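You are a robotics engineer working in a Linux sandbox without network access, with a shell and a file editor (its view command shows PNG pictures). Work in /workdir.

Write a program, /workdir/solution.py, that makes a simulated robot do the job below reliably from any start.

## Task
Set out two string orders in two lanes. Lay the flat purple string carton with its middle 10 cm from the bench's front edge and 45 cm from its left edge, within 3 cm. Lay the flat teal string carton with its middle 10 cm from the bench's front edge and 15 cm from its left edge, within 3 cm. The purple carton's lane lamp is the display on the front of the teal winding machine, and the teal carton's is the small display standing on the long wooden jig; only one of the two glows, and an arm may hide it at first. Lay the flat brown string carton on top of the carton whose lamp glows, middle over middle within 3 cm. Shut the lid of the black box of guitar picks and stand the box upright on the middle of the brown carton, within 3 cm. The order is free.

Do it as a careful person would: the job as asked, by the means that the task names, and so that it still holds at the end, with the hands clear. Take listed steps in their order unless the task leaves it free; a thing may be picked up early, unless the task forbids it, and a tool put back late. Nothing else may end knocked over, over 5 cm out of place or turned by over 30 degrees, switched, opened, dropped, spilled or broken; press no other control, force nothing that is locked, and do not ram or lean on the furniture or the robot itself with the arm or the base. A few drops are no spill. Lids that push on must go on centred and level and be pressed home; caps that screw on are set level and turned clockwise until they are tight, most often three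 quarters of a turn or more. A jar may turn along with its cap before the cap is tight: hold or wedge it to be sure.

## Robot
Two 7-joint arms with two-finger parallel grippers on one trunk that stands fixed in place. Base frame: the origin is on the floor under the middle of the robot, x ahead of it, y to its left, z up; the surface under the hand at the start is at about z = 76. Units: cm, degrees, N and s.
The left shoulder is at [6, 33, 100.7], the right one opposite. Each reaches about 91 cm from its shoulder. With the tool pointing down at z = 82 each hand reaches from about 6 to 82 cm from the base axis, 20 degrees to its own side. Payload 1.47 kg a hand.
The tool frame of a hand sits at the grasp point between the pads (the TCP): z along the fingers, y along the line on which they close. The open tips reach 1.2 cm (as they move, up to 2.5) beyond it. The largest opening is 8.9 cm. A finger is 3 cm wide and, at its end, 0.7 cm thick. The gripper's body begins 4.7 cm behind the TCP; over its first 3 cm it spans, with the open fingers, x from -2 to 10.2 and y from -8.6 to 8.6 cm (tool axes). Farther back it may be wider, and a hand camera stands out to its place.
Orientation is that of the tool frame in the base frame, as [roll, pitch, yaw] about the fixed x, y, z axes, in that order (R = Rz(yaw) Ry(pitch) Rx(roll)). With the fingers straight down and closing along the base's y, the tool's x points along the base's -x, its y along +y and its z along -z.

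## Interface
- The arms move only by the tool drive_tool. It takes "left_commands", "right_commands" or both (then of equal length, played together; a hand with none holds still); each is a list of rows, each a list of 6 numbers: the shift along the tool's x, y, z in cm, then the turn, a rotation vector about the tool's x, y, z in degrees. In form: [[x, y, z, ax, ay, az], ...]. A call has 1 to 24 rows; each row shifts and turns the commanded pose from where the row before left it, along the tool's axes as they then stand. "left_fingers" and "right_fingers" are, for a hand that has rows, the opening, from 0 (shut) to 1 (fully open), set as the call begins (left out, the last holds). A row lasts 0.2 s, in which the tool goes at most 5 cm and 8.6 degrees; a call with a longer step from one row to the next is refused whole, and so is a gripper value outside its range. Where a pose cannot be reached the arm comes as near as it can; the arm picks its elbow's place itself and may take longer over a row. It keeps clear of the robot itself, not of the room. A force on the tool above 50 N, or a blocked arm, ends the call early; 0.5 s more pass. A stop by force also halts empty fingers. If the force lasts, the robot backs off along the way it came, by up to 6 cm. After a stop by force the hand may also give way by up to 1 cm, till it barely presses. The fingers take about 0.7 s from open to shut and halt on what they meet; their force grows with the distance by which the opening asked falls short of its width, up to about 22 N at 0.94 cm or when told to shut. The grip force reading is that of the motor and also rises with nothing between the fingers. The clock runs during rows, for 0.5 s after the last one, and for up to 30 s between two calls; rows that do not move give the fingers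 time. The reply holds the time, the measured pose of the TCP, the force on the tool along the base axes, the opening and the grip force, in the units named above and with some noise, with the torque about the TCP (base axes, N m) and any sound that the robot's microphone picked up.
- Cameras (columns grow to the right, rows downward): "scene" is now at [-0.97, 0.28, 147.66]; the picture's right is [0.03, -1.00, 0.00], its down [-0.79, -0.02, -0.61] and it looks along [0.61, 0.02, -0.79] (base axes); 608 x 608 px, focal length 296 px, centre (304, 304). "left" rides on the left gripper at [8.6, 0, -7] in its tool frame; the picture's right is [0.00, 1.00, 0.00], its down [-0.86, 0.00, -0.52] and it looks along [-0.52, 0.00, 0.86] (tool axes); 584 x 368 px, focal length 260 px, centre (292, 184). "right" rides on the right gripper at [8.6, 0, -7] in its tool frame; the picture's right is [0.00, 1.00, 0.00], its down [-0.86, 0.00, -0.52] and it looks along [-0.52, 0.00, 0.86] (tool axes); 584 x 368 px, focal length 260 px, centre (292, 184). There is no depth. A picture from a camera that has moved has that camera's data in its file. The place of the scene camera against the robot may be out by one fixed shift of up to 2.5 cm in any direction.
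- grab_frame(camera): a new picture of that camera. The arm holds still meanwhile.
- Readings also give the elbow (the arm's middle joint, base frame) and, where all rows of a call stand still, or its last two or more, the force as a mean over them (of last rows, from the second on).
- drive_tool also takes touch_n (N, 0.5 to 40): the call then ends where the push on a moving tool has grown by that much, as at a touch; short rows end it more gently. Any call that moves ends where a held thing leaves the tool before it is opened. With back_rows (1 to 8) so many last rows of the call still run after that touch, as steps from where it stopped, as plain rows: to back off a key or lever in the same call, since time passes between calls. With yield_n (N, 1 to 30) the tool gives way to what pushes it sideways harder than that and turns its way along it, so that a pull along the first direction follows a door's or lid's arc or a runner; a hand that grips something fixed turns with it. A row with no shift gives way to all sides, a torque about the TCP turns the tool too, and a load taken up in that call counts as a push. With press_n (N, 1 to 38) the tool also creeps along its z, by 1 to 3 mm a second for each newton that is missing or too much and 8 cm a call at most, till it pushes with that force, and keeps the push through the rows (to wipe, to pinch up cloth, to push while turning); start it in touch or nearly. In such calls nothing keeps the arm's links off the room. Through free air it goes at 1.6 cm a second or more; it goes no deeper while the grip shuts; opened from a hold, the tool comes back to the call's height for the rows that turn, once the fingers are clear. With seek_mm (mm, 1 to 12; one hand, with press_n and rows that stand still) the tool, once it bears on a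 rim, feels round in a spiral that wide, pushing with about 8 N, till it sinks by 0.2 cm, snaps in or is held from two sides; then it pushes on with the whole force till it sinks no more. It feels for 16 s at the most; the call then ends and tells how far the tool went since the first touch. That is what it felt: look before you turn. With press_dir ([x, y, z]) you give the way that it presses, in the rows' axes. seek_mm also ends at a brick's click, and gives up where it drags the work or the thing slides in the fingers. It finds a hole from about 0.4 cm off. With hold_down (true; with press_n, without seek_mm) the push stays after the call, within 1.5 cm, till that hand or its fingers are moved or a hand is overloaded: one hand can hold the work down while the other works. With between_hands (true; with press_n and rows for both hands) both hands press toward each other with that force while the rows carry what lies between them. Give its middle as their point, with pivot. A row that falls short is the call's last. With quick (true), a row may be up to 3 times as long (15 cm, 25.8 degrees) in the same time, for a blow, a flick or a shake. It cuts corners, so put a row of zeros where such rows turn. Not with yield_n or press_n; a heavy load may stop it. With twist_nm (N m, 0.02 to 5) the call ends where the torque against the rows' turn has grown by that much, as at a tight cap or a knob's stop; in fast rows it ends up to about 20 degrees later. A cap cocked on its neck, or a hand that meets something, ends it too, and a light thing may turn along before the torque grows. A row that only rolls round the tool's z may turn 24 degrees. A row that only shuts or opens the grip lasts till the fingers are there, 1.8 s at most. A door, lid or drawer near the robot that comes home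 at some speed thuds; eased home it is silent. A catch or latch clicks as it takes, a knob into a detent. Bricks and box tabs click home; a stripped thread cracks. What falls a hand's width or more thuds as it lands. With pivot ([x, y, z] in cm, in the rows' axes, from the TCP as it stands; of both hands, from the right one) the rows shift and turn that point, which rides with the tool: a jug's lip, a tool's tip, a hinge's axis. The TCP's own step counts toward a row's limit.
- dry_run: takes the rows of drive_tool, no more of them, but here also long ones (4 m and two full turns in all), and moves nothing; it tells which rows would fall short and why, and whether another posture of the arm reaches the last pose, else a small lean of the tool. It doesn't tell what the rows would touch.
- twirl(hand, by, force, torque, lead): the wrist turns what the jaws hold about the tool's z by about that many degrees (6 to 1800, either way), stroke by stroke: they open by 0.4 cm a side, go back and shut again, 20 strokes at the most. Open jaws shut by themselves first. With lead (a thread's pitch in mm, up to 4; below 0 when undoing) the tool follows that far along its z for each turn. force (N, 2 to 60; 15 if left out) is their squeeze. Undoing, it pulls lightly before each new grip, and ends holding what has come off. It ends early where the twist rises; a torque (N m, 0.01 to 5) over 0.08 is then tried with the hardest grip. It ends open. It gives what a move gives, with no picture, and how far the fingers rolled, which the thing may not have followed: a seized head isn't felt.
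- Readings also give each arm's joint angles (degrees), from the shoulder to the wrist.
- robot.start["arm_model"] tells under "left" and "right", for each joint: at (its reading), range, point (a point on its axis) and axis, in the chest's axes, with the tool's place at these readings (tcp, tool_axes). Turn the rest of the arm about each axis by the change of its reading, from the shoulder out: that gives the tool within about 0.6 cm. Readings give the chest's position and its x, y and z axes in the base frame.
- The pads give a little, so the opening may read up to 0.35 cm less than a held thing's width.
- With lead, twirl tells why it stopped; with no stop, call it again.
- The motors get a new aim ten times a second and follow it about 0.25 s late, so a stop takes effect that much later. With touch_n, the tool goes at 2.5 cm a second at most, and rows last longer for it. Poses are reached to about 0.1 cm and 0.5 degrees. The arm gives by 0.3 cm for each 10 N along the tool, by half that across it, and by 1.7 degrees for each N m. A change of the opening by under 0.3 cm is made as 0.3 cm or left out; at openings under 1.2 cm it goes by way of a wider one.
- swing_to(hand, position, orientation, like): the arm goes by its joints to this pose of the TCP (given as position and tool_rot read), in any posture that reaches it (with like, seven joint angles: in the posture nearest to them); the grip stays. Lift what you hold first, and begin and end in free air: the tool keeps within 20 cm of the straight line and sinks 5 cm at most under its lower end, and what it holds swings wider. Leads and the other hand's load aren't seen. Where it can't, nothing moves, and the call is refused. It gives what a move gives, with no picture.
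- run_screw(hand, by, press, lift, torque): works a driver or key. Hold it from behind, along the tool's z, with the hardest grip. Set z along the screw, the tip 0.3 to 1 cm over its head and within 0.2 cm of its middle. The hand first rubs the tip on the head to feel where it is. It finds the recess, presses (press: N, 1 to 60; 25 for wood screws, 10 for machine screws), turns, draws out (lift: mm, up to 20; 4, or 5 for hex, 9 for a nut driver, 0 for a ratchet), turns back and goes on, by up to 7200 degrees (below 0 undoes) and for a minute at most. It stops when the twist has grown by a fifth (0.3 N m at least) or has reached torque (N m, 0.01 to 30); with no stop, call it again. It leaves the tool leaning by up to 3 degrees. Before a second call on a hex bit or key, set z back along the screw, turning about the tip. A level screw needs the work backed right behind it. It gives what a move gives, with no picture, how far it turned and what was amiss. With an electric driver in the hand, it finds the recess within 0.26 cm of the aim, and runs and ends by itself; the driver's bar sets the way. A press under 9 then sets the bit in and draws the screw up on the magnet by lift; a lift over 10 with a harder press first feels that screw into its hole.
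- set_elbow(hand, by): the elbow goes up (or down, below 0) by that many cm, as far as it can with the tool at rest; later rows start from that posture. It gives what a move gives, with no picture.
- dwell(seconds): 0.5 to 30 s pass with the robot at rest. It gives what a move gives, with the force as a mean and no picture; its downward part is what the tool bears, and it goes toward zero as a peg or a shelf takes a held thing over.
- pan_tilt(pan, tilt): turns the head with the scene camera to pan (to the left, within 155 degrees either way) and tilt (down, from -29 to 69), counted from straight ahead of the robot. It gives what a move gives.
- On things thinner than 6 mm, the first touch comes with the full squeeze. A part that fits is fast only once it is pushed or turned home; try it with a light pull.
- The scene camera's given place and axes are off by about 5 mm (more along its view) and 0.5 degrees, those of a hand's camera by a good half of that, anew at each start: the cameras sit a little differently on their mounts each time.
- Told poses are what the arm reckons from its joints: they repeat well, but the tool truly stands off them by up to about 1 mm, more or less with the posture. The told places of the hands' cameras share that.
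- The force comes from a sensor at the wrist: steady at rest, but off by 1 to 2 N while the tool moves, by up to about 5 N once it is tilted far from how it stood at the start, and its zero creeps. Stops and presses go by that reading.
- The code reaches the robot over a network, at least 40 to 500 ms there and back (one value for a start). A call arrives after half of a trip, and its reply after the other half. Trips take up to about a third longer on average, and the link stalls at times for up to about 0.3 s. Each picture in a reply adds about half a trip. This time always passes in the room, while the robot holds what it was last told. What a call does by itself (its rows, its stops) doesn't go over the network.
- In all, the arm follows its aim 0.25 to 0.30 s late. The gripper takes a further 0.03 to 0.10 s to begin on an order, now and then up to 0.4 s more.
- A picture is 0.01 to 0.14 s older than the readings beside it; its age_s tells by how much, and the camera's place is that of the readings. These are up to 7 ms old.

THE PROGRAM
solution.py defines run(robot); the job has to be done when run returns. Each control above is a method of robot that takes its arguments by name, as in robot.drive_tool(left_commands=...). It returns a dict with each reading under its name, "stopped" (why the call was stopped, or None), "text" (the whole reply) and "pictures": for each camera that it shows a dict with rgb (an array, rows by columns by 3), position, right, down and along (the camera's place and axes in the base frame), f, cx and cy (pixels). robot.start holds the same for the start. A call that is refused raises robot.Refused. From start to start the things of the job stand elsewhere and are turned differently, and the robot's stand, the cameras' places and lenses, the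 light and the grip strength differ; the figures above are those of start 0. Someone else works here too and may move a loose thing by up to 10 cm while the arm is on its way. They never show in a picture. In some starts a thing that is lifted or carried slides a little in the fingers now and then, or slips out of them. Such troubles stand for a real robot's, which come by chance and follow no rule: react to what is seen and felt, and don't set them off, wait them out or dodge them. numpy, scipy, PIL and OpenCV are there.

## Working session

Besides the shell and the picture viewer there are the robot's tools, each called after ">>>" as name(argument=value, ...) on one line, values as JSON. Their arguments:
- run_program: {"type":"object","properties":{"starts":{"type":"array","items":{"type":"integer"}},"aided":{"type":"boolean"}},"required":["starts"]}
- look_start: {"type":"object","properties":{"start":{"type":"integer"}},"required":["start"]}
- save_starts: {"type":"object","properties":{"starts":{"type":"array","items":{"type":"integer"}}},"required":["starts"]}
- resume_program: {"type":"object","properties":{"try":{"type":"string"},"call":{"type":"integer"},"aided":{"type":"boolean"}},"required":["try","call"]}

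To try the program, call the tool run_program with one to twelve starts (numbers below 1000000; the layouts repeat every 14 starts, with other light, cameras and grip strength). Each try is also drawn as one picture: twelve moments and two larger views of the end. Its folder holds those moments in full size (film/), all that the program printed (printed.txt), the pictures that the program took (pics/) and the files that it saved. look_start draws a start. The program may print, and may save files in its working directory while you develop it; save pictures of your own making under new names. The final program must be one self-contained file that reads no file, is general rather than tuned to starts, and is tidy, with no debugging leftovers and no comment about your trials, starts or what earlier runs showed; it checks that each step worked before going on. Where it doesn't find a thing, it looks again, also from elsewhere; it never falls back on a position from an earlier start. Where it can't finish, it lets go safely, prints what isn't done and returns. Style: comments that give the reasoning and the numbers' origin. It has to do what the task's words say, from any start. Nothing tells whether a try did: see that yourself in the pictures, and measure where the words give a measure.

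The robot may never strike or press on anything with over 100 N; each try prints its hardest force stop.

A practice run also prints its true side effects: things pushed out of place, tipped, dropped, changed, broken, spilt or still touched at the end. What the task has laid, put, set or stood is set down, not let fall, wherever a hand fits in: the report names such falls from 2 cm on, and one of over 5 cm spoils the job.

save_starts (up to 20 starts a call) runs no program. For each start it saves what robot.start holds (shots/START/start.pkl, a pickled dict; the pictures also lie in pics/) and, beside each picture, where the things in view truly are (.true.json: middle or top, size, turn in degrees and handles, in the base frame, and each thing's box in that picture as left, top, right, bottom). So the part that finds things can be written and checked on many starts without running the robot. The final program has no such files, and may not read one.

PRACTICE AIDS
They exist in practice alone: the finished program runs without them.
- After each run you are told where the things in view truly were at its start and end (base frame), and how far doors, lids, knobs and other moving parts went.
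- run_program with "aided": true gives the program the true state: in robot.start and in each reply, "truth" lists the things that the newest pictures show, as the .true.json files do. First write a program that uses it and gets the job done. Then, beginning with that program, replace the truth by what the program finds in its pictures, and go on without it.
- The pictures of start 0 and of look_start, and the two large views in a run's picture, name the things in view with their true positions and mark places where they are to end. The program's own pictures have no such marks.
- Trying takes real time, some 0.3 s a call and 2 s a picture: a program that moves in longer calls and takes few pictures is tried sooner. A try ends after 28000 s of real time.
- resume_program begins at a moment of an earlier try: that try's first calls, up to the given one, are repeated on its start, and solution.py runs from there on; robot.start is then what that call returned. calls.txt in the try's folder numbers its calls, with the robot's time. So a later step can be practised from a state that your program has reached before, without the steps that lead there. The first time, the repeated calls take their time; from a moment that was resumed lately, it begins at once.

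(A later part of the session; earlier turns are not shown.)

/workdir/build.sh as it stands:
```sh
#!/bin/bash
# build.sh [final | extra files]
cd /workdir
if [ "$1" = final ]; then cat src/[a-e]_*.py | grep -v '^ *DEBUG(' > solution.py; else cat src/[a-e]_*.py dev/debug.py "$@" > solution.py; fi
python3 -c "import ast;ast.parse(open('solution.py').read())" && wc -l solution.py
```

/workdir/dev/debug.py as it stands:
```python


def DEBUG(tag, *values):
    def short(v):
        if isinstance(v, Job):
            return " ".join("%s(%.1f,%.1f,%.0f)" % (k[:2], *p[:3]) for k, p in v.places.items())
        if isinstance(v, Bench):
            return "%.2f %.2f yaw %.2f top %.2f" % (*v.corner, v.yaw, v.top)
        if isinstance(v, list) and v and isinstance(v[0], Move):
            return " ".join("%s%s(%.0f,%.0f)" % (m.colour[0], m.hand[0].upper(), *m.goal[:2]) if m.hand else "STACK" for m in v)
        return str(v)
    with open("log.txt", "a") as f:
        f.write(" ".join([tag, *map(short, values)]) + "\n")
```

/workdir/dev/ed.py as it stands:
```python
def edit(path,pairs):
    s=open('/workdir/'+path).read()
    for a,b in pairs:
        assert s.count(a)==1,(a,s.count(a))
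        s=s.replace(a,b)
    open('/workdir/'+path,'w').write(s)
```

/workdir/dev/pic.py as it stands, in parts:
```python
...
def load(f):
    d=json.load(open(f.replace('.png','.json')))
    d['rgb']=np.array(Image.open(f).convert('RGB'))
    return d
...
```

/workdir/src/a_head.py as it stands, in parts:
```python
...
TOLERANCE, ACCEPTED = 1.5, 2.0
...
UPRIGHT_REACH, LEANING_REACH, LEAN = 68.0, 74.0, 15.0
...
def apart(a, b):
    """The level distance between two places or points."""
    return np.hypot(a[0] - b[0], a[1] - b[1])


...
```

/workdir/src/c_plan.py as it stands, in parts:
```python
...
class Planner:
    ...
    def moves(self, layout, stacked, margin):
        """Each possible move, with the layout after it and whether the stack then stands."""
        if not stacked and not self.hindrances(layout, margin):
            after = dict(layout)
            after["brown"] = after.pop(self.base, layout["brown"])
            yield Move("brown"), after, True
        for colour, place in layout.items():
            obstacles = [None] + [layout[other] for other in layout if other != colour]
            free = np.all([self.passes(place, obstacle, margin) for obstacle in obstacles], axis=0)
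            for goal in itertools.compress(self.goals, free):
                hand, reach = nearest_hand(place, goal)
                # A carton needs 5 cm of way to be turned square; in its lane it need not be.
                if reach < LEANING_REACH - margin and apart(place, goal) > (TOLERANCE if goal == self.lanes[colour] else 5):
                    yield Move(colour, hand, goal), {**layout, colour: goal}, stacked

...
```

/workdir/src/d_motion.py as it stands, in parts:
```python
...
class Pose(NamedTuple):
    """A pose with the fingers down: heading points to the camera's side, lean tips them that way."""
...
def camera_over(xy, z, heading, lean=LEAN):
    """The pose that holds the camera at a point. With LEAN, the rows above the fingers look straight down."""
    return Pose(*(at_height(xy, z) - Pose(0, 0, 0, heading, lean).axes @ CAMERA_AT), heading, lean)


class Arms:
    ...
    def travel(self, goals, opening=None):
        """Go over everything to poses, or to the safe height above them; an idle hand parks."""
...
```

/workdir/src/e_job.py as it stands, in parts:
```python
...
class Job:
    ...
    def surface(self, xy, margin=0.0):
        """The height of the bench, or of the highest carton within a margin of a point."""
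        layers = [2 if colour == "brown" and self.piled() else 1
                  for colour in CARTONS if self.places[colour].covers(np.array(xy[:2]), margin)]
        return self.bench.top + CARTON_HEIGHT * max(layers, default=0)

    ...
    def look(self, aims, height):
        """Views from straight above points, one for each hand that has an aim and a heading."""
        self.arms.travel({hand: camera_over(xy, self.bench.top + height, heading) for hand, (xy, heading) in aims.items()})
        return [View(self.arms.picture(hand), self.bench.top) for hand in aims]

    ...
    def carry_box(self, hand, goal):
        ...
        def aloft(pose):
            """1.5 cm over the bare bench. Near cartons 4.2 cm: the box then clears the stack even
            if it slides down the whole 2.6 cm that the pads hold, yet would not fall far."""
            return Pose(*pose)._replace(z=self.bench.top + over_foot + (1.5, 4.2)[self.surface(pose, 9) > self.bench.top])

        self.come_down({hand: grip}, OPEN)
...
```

View /workdir/runs/024_start52/film.png

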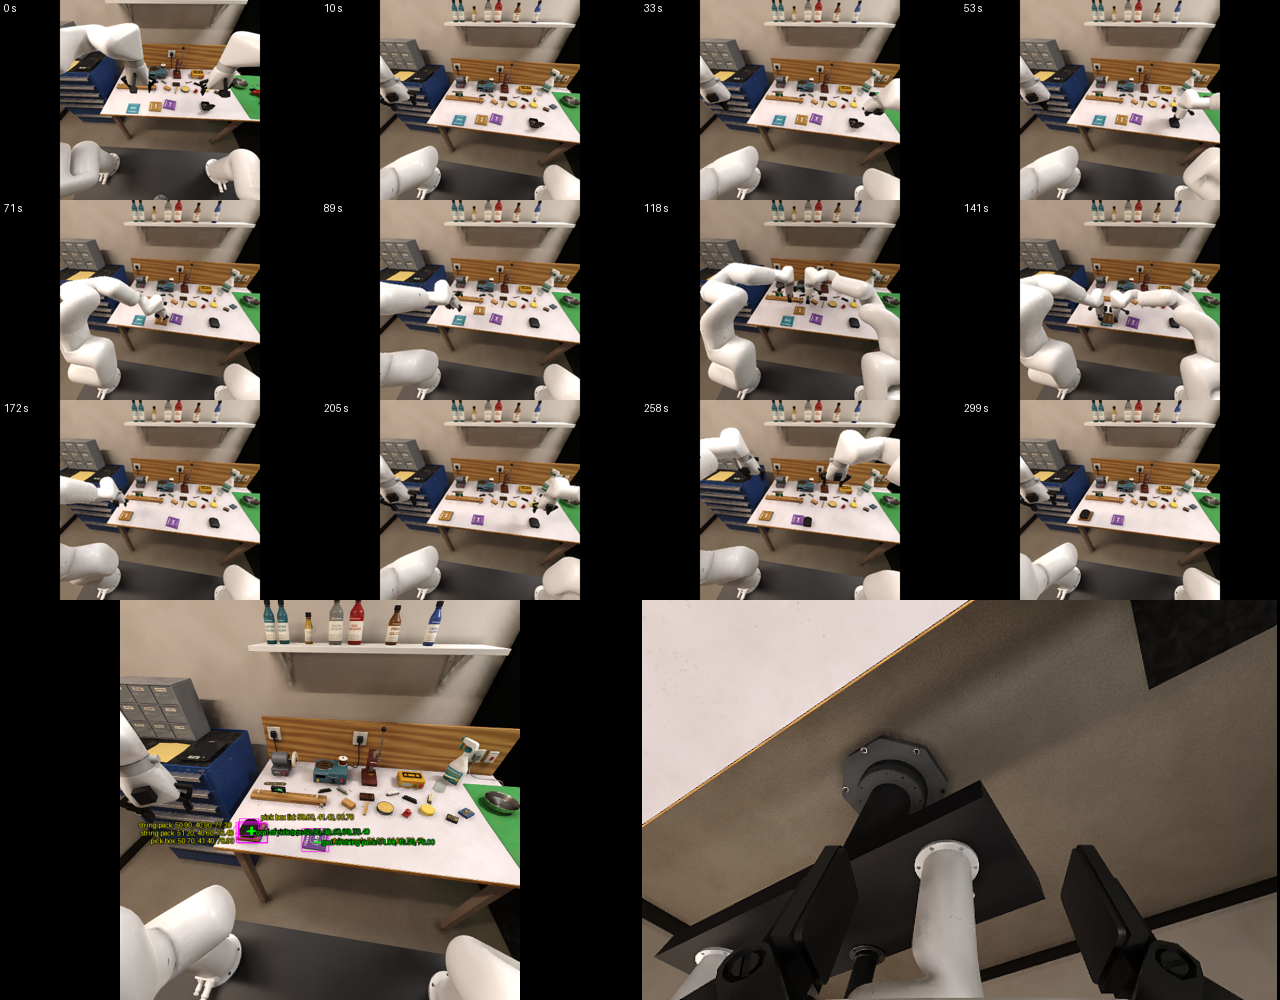

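```bash
cd /workdir; for s in 51 52 53; do echo == $s; cat runs/024_start$s/log.txt | cut -c1-150 | grep -v span; done; ls runs/024_start52 runs/024_start52/pics | head -60
```

```text
== 51
bench 45.94 55.26 yaw 0.21 top 76.01 teal
survey te(66.9,29.0,0) br(66.9,13.9,-3) pu(62.9,-5.8,-7) bo(53.0,-18.7,19)
survey te(67.0,29.0,-0) br(66.9,13.9,-3) pu(62.9,-5.8,-7) bo(52.6,-18.8,18)
plan pR(67,-11) bL(54,1) tL(54,19) STACK bL(56,40) pR(56,10)
at hand purple [ 1.9 -8.5] 0.57
survey te(67.0,29.0,0) br(66.9,13.9,-3) pu(64.8,-14.6,-7) bo(52.5,-18.8,19)
plan bL(54,1) tL(54,19) STACK bL(56,40) pR(56,10)
at hand brown [ 0.1 -0. ] 0.64
touch 0.01
survey te(67.0,29.0,0) br(53.9,1.5,0) pu(64.8,-14.6,-7) bo(52.6,-18.7,18)
plan tL(54,19) STACK bL(56,40) pR(56,10)
at hand teal [ 0. -0.] 0.56
touch -0.01
survey te(53.7,19.5,0) br(53.8,1.5,0) pu(64.8,-14.6,-7) bo(52.5,-18.8,19)
plan STACK bL(56,40) pR(56,10)
at hand brown [-0.2 -0. ] 0.42
survey te(53.4,19.5,0) br(53.4,19.5,0) pu(64.8,-14.6,-7) bo(52.5,-18.8,19)
plan bL(56,40) pR(67,-2) pR(56,10)
at hand brown [0.  0.1] 0.42
touch 0.01
survey te(56.0,40.3,0) br(56.0,40.3,0) pu(64.8,-14.6,-7) bo(52.5,-18.7,19)
plan pR(67,-2) pR(56,10)
at hand purple [ 0.  -0.1] 0.84
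touch -0.0
survey te(55.9,40.2,0) br(55.9,40.2,0) pu(67.3,-2.1,-1) bo(52.5,-18.8,19)
plan pR(56,10)
at hand purple [ 0.1 -0.1] 0.8
touch 0.01
survey te(55.9,40.3,0) br(55.9,40.3,0) pu(56.4,10.0,0) bo(52.5,-18.8,19)
plan []
grip 7.0 None
grip 7.0 None
set down 0.68
survey te(56.0,40.3,0) br(56.0,40.3,0) pu(56.4,10.0,0) bo(53.2,-7.7,-0)
plan []
grip 7.07 None
grip 7.0 None
set down 0.65
survey te(56.0,40.3,0) br(56.0,40.3,0) pu(56.3,10.0,-0) bo(55.8,40.3,180)
== 52
bench 41.05 56.06 yaw 0.21 top 76.01 teal
survey te(48.3,27.8,-0) br(51.5,8.0,-2) pu(54.2,-5.4,-12) bo(53.2,-37.3,175)
survey te(48.4,27.8,0) br(51.5,8.1,-2) pu(54.2,-5.4,-12) bo(53.6,-36.9,2)
plan bL(62,11) tL(49,20) STACK bL(51,41) pL(51,11)
at hand brown [-0.4 -0.1] 0.71
touch 0.03
survey te(48.3,27.7,-0) br(62.1,11.4,0) pu(54.2,-5.4,-12) bo(53.6,-37.0,4)
plan tL(49,20) STACK bL(51,41) pL(51,11)
at hand teal [-0.1 -0.2] 0.66
touch 0.03
survey te(48.6,20.2,0) br(62.2,11.4,0) pu(54.2,-5.4,-12) bo(53.6,-36.9,180)
plan STACK bL(51,41) pL(51,11)
at hand brown [-0.5 -0.3] 0.41
survey te(48.3,20.5,0) br(48.3,20.5,0) pu(50.1,-2.2,-12) bo(53.6,-37.0,4)
plan bL(51,41) pL(51,11)
at hand brown [-0.   0.1] 0.5
touch 0.01
survey te(51.1,41.4,0) br(51.1,41.4,0) pu(50.2,-2.2,-11) bo(53.6,-37.0,180)
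plan pL(51,11)
at hand purple [-0.  -0.1] 0.78
touch 0.03
survey te(51.1,41.4,0) br(51.1,41.4,0) pu(51.1,11.2,-0) bo(53.6,-36.9,3)
plan []
grip 7.0 None
grip 7.0 None
set down 0.63
survey te(51.0,41.4,0) br(51.0,41.4,0) pu(51.1,11.2,0) bo(48.3,-16.7,181)
plan []
grip 7.0 None
grip 5.28 stopped in row 11 (left hand): the held thing left the tool; the commanded pose is now the measured one
survey te(51.0,41.3,0) br(51.0,41.3,0) pu(51.1,11.3,-1) bo(49.0,2.1,174)
plan []
grip 7.0 None
grip 7.0 None
set down 0.77
survey te(51.0,41.3,-0) br(51.0,41.3,-0) pu(51.1,11.4,-1) bo(51.0,41.7,2)
== 53
bench 36.25 50.76 yaw 0.22 top 75.99 teal
survey te(57.3,24.3,-0) br(58.9,2.2,-5) pu(43.0,-9.7,-14) bo(57.1,-34.3,-1)
survey te(57.3,24.4,0) br(58.9,2.2,-4) pu(43.0,-9.6,-14) bo(56.7,-34.1,-5)
plan tL(44,30) STACK pR(46,6) bL(46,36)
at hand teal [ 0.  -0.1] 0.62
touch 0.05
survey te(44.1,29.9,-0) br(58.8,2.2,-4) pu(43.0,-9.7,-14) bo(56.7,-34.1,176)
plan STACK pR(46,6) bL(46,36)
at hand brown [-0.5  0.1] 0.5
survey te(43.7,29.8,-4) br(43.7,29.8,-4) pu(43.0,-9.7,-13) bo(56.7,-34.2,-4)
plan pR(46,6) bL(46,36)
at hand purple [-0.1  0.1] 0.84
touch -0.07
survey te(43.8,29.8,-4) br(43.8,29.8,-4) pu(47.1,6.1,-1) bo(56.7,-34.2,-4)
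plan bL(46,36)
at hand brown [ 0. -0.] 0.36
touch 0.02
survey te(46.5,35.6,0) br(46.5,35.6,0) pu(47.1,6.1,-1) bo(56.7,-34.2,-4)
plan []
grip 7.0 None
grip 7.0 None
set down 0.24
survey te(46.4,35.6,1) br(46.4,35.6,1) pu(47.1,6.1,-0) bo(47.9,-18.1,-1)
plan []
grip 7.0 None
grip 7.0 None
set down 0.02
survey te(46.4,35.6,1) br(46.4,35.6,1) pu(47.1,6.1,-1) bo(46.3,35.9,1)
runs/024_start52:
calls.txt
film
film.png
log.txt
pics
printed.txt
solution.py

runs/024_start52/pics:
000_left.json
000_left.png
000_right.json
000_right.png
000_scene.json
000_scene.png
005_scene.json
005_scene.png
007_scene.json
007_scene.png
009_left.json
009_left.png
018_left.json
018_left.png
019_right.json
019_right.png
022_right.json
022_right.png
036_left.json
036_left.png
038_right.json
038_right.png
040_left.json
040_left.png
045_left.json
045_left.png
052_left.json
052_left.png
053_right.json
053_right.png
056_left.json
056_left.png
061_left.json
061_left.png
068_left.json
068_left.png
069_right.json
069_right.png
072_left.json
072_left.png
074_left.json
074_left.png
078_left.json
078_left.png
097_left.json
097_left.png
098_right.json
098_right.png
100_left.json
100_left.png
```

```bash
cd /workdir; grep -h "set down" runs/02[24]_start*/log.txt | awk '{printf "%s ", $3} END{print ""}'; for d in runs/024_start5*; do echo -n "$d: "; grep "set down\|grip" $d/log.txt | cut -c1-40 | tr '\n' ';'; echo; done; tail -32 runs/024_start51/calls.txt | cut -c1-220
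```

```text
0.53 0.05 0.18 0.01 0.05 0.1 0.02 -0.06 0.11 0.13 0.05 0.09 0.02 0.0 0.05 0.01 0.06 0.06 0.12 -0.03 0.13 0.76 0.04 0.09 0.68 0.65 0.63 0.77 0.24 0.02 0.75 0.01 0.08 0.04 0.06 0.04 -0.03 0.12 
runs/024_start51: grip 7.0 None;grip 7.0 None;set down 0.68;grip 7.07 None;grip 7.0 None;set down 0.65;
runs/024_start52: grip 7.0 None;grip 7.0 None;set down 0.63;grip 7.0 None;grip 5.28 stopped in row 11 (left hand):;grip 7.0 None;grip 7.0 None;set down 0.77;
runs/024_start53: grip 7.0 None;grip 7.0 None;set down 0.24;grip 7.0 None;grip 7.0 None;set down 0.02;
runs/024_start54: grip 7.0 None;grip 7.0 None;set down 0.75;grip 7.0 None;grip 7.0 None;set down 0.01;
runs/024_start55: grip 7.0 None;grip 7.0 None;set down 0.08;grip 7.0 None;grip 7.0 None;set down 0.04;
runs/024_start56: grip 6.99 None;grip 6.99 None;set down 0.06;grip 6.99 None;grip 6.99 None;set down 0.04;
runs/024_start57: grip 7.0 None;grip 7.0 None;set down -0.03;grip 7.0 None;grip 7.0 None;set down 0.12;
121 257.0 s grab_frame
122 257.3 s grab_frame
123 261.3 s drive_tool
124 261.5 s grab_frame
125 263.5 s drive_tool
126 269.9 s drive_tool
127 272.0 s drive_tool
128 273.4 s drive_tool
129 276.1 s drive_tool
130 278.1 s drive_tool
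131 280.8 s drive_tool
132 282.7 s drive_tool
133 285.4 s drive_tool
134 285.6 s grab_frame
135 285.9 s grab_frame
136 290.6 s drive_tool
137 290.8 s grab_frame
138 294.3 s drive_tool
139 294.6 s grab_frame
140 297.4 s drive_tool
141 303.8 s drive_tool
142 305.5 s drive_tool
143 306.9 s drive_tool
144 312.4 s drive_tool
145 313.3 s drive_tool
146 316.3 s drive_tool
147 318.0 s drive_tool
148 319.6 s drive_tool
149 323.1 s drive_tool
150 323.2 s grab_frame
151 323.5 s grab_frame
152 328.7 s drive_tool
```

```bash
cd /workdir; cp solution.py /tmp/sol_debug.py; cat > solution.py <<'E'
def run(robot):
    print(robot.start["text"][:600])
    r = robot.dwell(seconds=1)
    print(r["left_position"], r["left_wrist_force"])
    p = robot.grab_frame(camera="scene")
    for t in p.get("truth", []):
        if "box" in str(t.get("name", t)):
            print(t)
E
```

```text
(no output)
```

>>> resume_program(try="024_start51", call=146, aided=true)

```text
start 51: the program ran to its end; ended at 318 s after 2 calls; force stops 0; side effects: pick box is still touched; picture: runs/025_start51/film.png
truly, at the start (base frame, cm): string pack middle [67.0, 29.0, 76.4], turned -90.0 degrees; workbench top [84.6, -7.5, 76.0], turned -90.0 degrees; string pack middle [66.9, 13.8, 76.4], turned 177.0 degrees; string pack middle [62.9, -5.9, 76.4], turned -97.0 degrees; pick box lid middle [57.8, -17.3, 82.9], turned to 100.1 degrees (shut 0.0, open 110.0); pick box middle [52.7, -19.0, 77.3], turned -72.0 degrees; guitar pick middle [50.7, -18.3, 76.5], turned -40.0 degrees; guitar pick middle [54.5, -19.7, 76.5], turned 30.0 degrees
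truly, at the end (base frame, cm): string pack middle [56.3, 40.4, 76.4], turned -89.0 degrees; workbench top [84.6, -7.5, 76.0], turned -90.0 degrees; string pack middle [56.0, 40.3, 77.2], turned -179.0 degrees; string pack middle [56.4, 9.8, 76.4], turned -90.0 degrees; pick box lid middle [55.9, 40.3, 80.7], turned to -0.0 degrees (shut 0.0, open 110.0); pick box middle [56.0, 40.3, 79.0], turned -90.0 degrees; guitar pick middle [57.4, 39.0, 78.1], turned 12.0 degrees; guitar pick middle [54.3, 41.6, 78.1], turned -58.0 degrees; string jig middle [80.8, 30.0, 79.3], turned -90.0 degrees; jig tuning key middle [75.8, 11.2, 77.5], turned to 0.0 degrees (shut 0.0, open 360.0); control plate middle [93.5, 42.0, 76.1], turned -85.0 degrees; polisher switch middle [100.5, 37.8, 79.3], turned to -11.0 degrees (shut -11.0, open 11.0)
truly, parts that move: pick box lid turns from 0 (shut) to 110 (open) degrees: 100.1 at the start, -0 to 100.1 on the way, -0 at the end; jig tuning key turns from 0 (shut) to 360 (open) degrees: 0 at the start, 0 to 0 on the way, 0 at the end; polisher switch turns from -11 (shut) to 11 (open) degrees: -11 at the start, -11 to -11 on the way, -11 at the end; reset button slides from 0 (shut) to 3 (open) mm: -0 at the start, -0 to -0 on the way, -0 at the end; speed dial turns from 0 (shut) to 120 (open) degrees: 0 at the start, 0 to 0 on the way, 0 at the end; winder switch turns from -11 (shut) to 11 (open) degrees: -11 at the start, -11 to -11 on the way, -11 at the end; polishing wheel turns from 0 (shut) to 360 (open) degrees: 0 at the start, 0 to 0 on the way, 0 at the end
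time_s: 316.3
left_position: [55.92, 40.28, 80.56]
left_tool_rot: [179.9, -0.2, 0.5]
left_wrist_force: [-0.4, -0.2, 0.5]
left_moment: [0.06, -0.1, 0.01]
left_gripper_width: 7.0
left_gripper_force: 20.6
left_joint angles: [-20.5, 20.2, 12.5, 120.2, -6.5, 40.0, -3.2]
left_elbow: [20.4, 37.19, 126.41]
right_position: [31.99, -50.02, 107.91]
right_tool_rot: [180.0, 0.5, -30.0]
right_wrist_force: [0.0, 0.1, -0.1]
right_moment: [-0.01, -0.03, -0.01]
right_gripper_width: 8.87
right_gripper_force: 0.0
right_joint angles: [-11.3, -33.8, -15.6, 127.6, -8.6, 85.7, 6.3]
right_elbow: [-6.22, -31.98, 127.89
[55.92, 40.28, 80.56] [-0.3, 0.0, 0.4]
{'name': 'pick box lid', 'centre': [55.9, 40.3, 80.7], 'handles': [[51.5, 40.3, 80.6]], 'moves': 'turns', 'axis': [-0.01, 1.0, 0.0], 'pivot': [60.2, 40.3, 80.3], 'now': -0.0, 'shut_open': [0.0, 110.0]}
{'name': 'pick box', 'centre': [56.0, 40.3, 79.0], 'size': [7.0, 8.5, 2.7], 'yaw': -90.0, 'tilt': 0, 'foot_top_z': [77.6, 80.3]}
```

```bash
cd /workdir/dev && python3 - <<'E'
from ed import edit
edit('src/c_plan.py',[("""                if reach < LEANING_REACH - margin and apart(place, goal) > (TOLERANCE if goal == self.lanes[colour] else 5):
""","""                shortest = TOLERANCE if goal == self.lanes[colour] else 5
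                if reach < LEANING_REACH - margin and apart(place, goal) > shortest:
""")])
edit('src/e_job.py',[("""        self.arms.travel({hand: camera_over(xy, self.bench.top + height, heading) for hand, (xy, heading) in aims.items()})
""","""        z = self.bench.top + height
        self.arms.travel({hand: camera_over(xy, z, heading) for hand, (xy, heading) in aims.items()})
"""),
("""            return Pose(*pose)._replace(z=self.bench.top + over_foot + (1.5, 4.2)[self.surface(pose, 9) > self.bench.top])
""","""            near_carton = self.surface(pose, 9) > self.bench.top
            return Pose(*pose)._replace(z=self.bench.top + over_foot + (4.2 if near_carton else 1.5))
""")])
E
cd /workdir; ./build.sh final; python3 - <<'E'
import ast,re,glob,json,numpy as np
from PIL import Image, ImageDraw
src=open('solution.py').read()
t=ast.parse(src)
names=set()
for n in ast.walk(t):
    if isinstance(n,(ast.FunctionDef,ast.ClassDef)): names.add(n.name)
    if isinstance(n,ast.Name) and isinstance(n.ctx,ast.Store): names.add(n.id)
    if isinstance(n,ast.alias): names.add((n.asname or n.name).split('.')[0])
    if isinstance(n,ast.arg): names.add(n.arg)
print("used once:",[n for n in names if len(re.findall(r'\b'+n+r'\b',src))<2])
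print("long:",[i+1 for i,l in enumerate(src.split('\n')) if len(l)>120])
print("DEBUG" in src, "open(" in src)
tiles=[]
for s in range(44,58):
    d=(glob.glob(f'runs/022_start{s}')+glob.glob(f'runs/024_start{s}'))[0]
    f=sorted(glob.glob(d+'/pics/*_scene.png'))[1]
    j=json.load(open(f[:-4]+'.json'))
    im=Image.open(f).convert('RGB').crop((170,200,370,330)).resize((400,260),Image.LANCZOS)
    ImageDraw.Draw(im).text((4,4),str(s),fill='yellow')
    tiles.append(np.array(im))
tiles+= [tiles[0]*0]*2
Image.fromarray(np.vstack([np.hstack(tiles[i:i+4]) for i in range(0,16,4)])).save('dev/lamps14.png')
E
```

```text
1044 solution.py
used once: ['run']
long: []
False False
```

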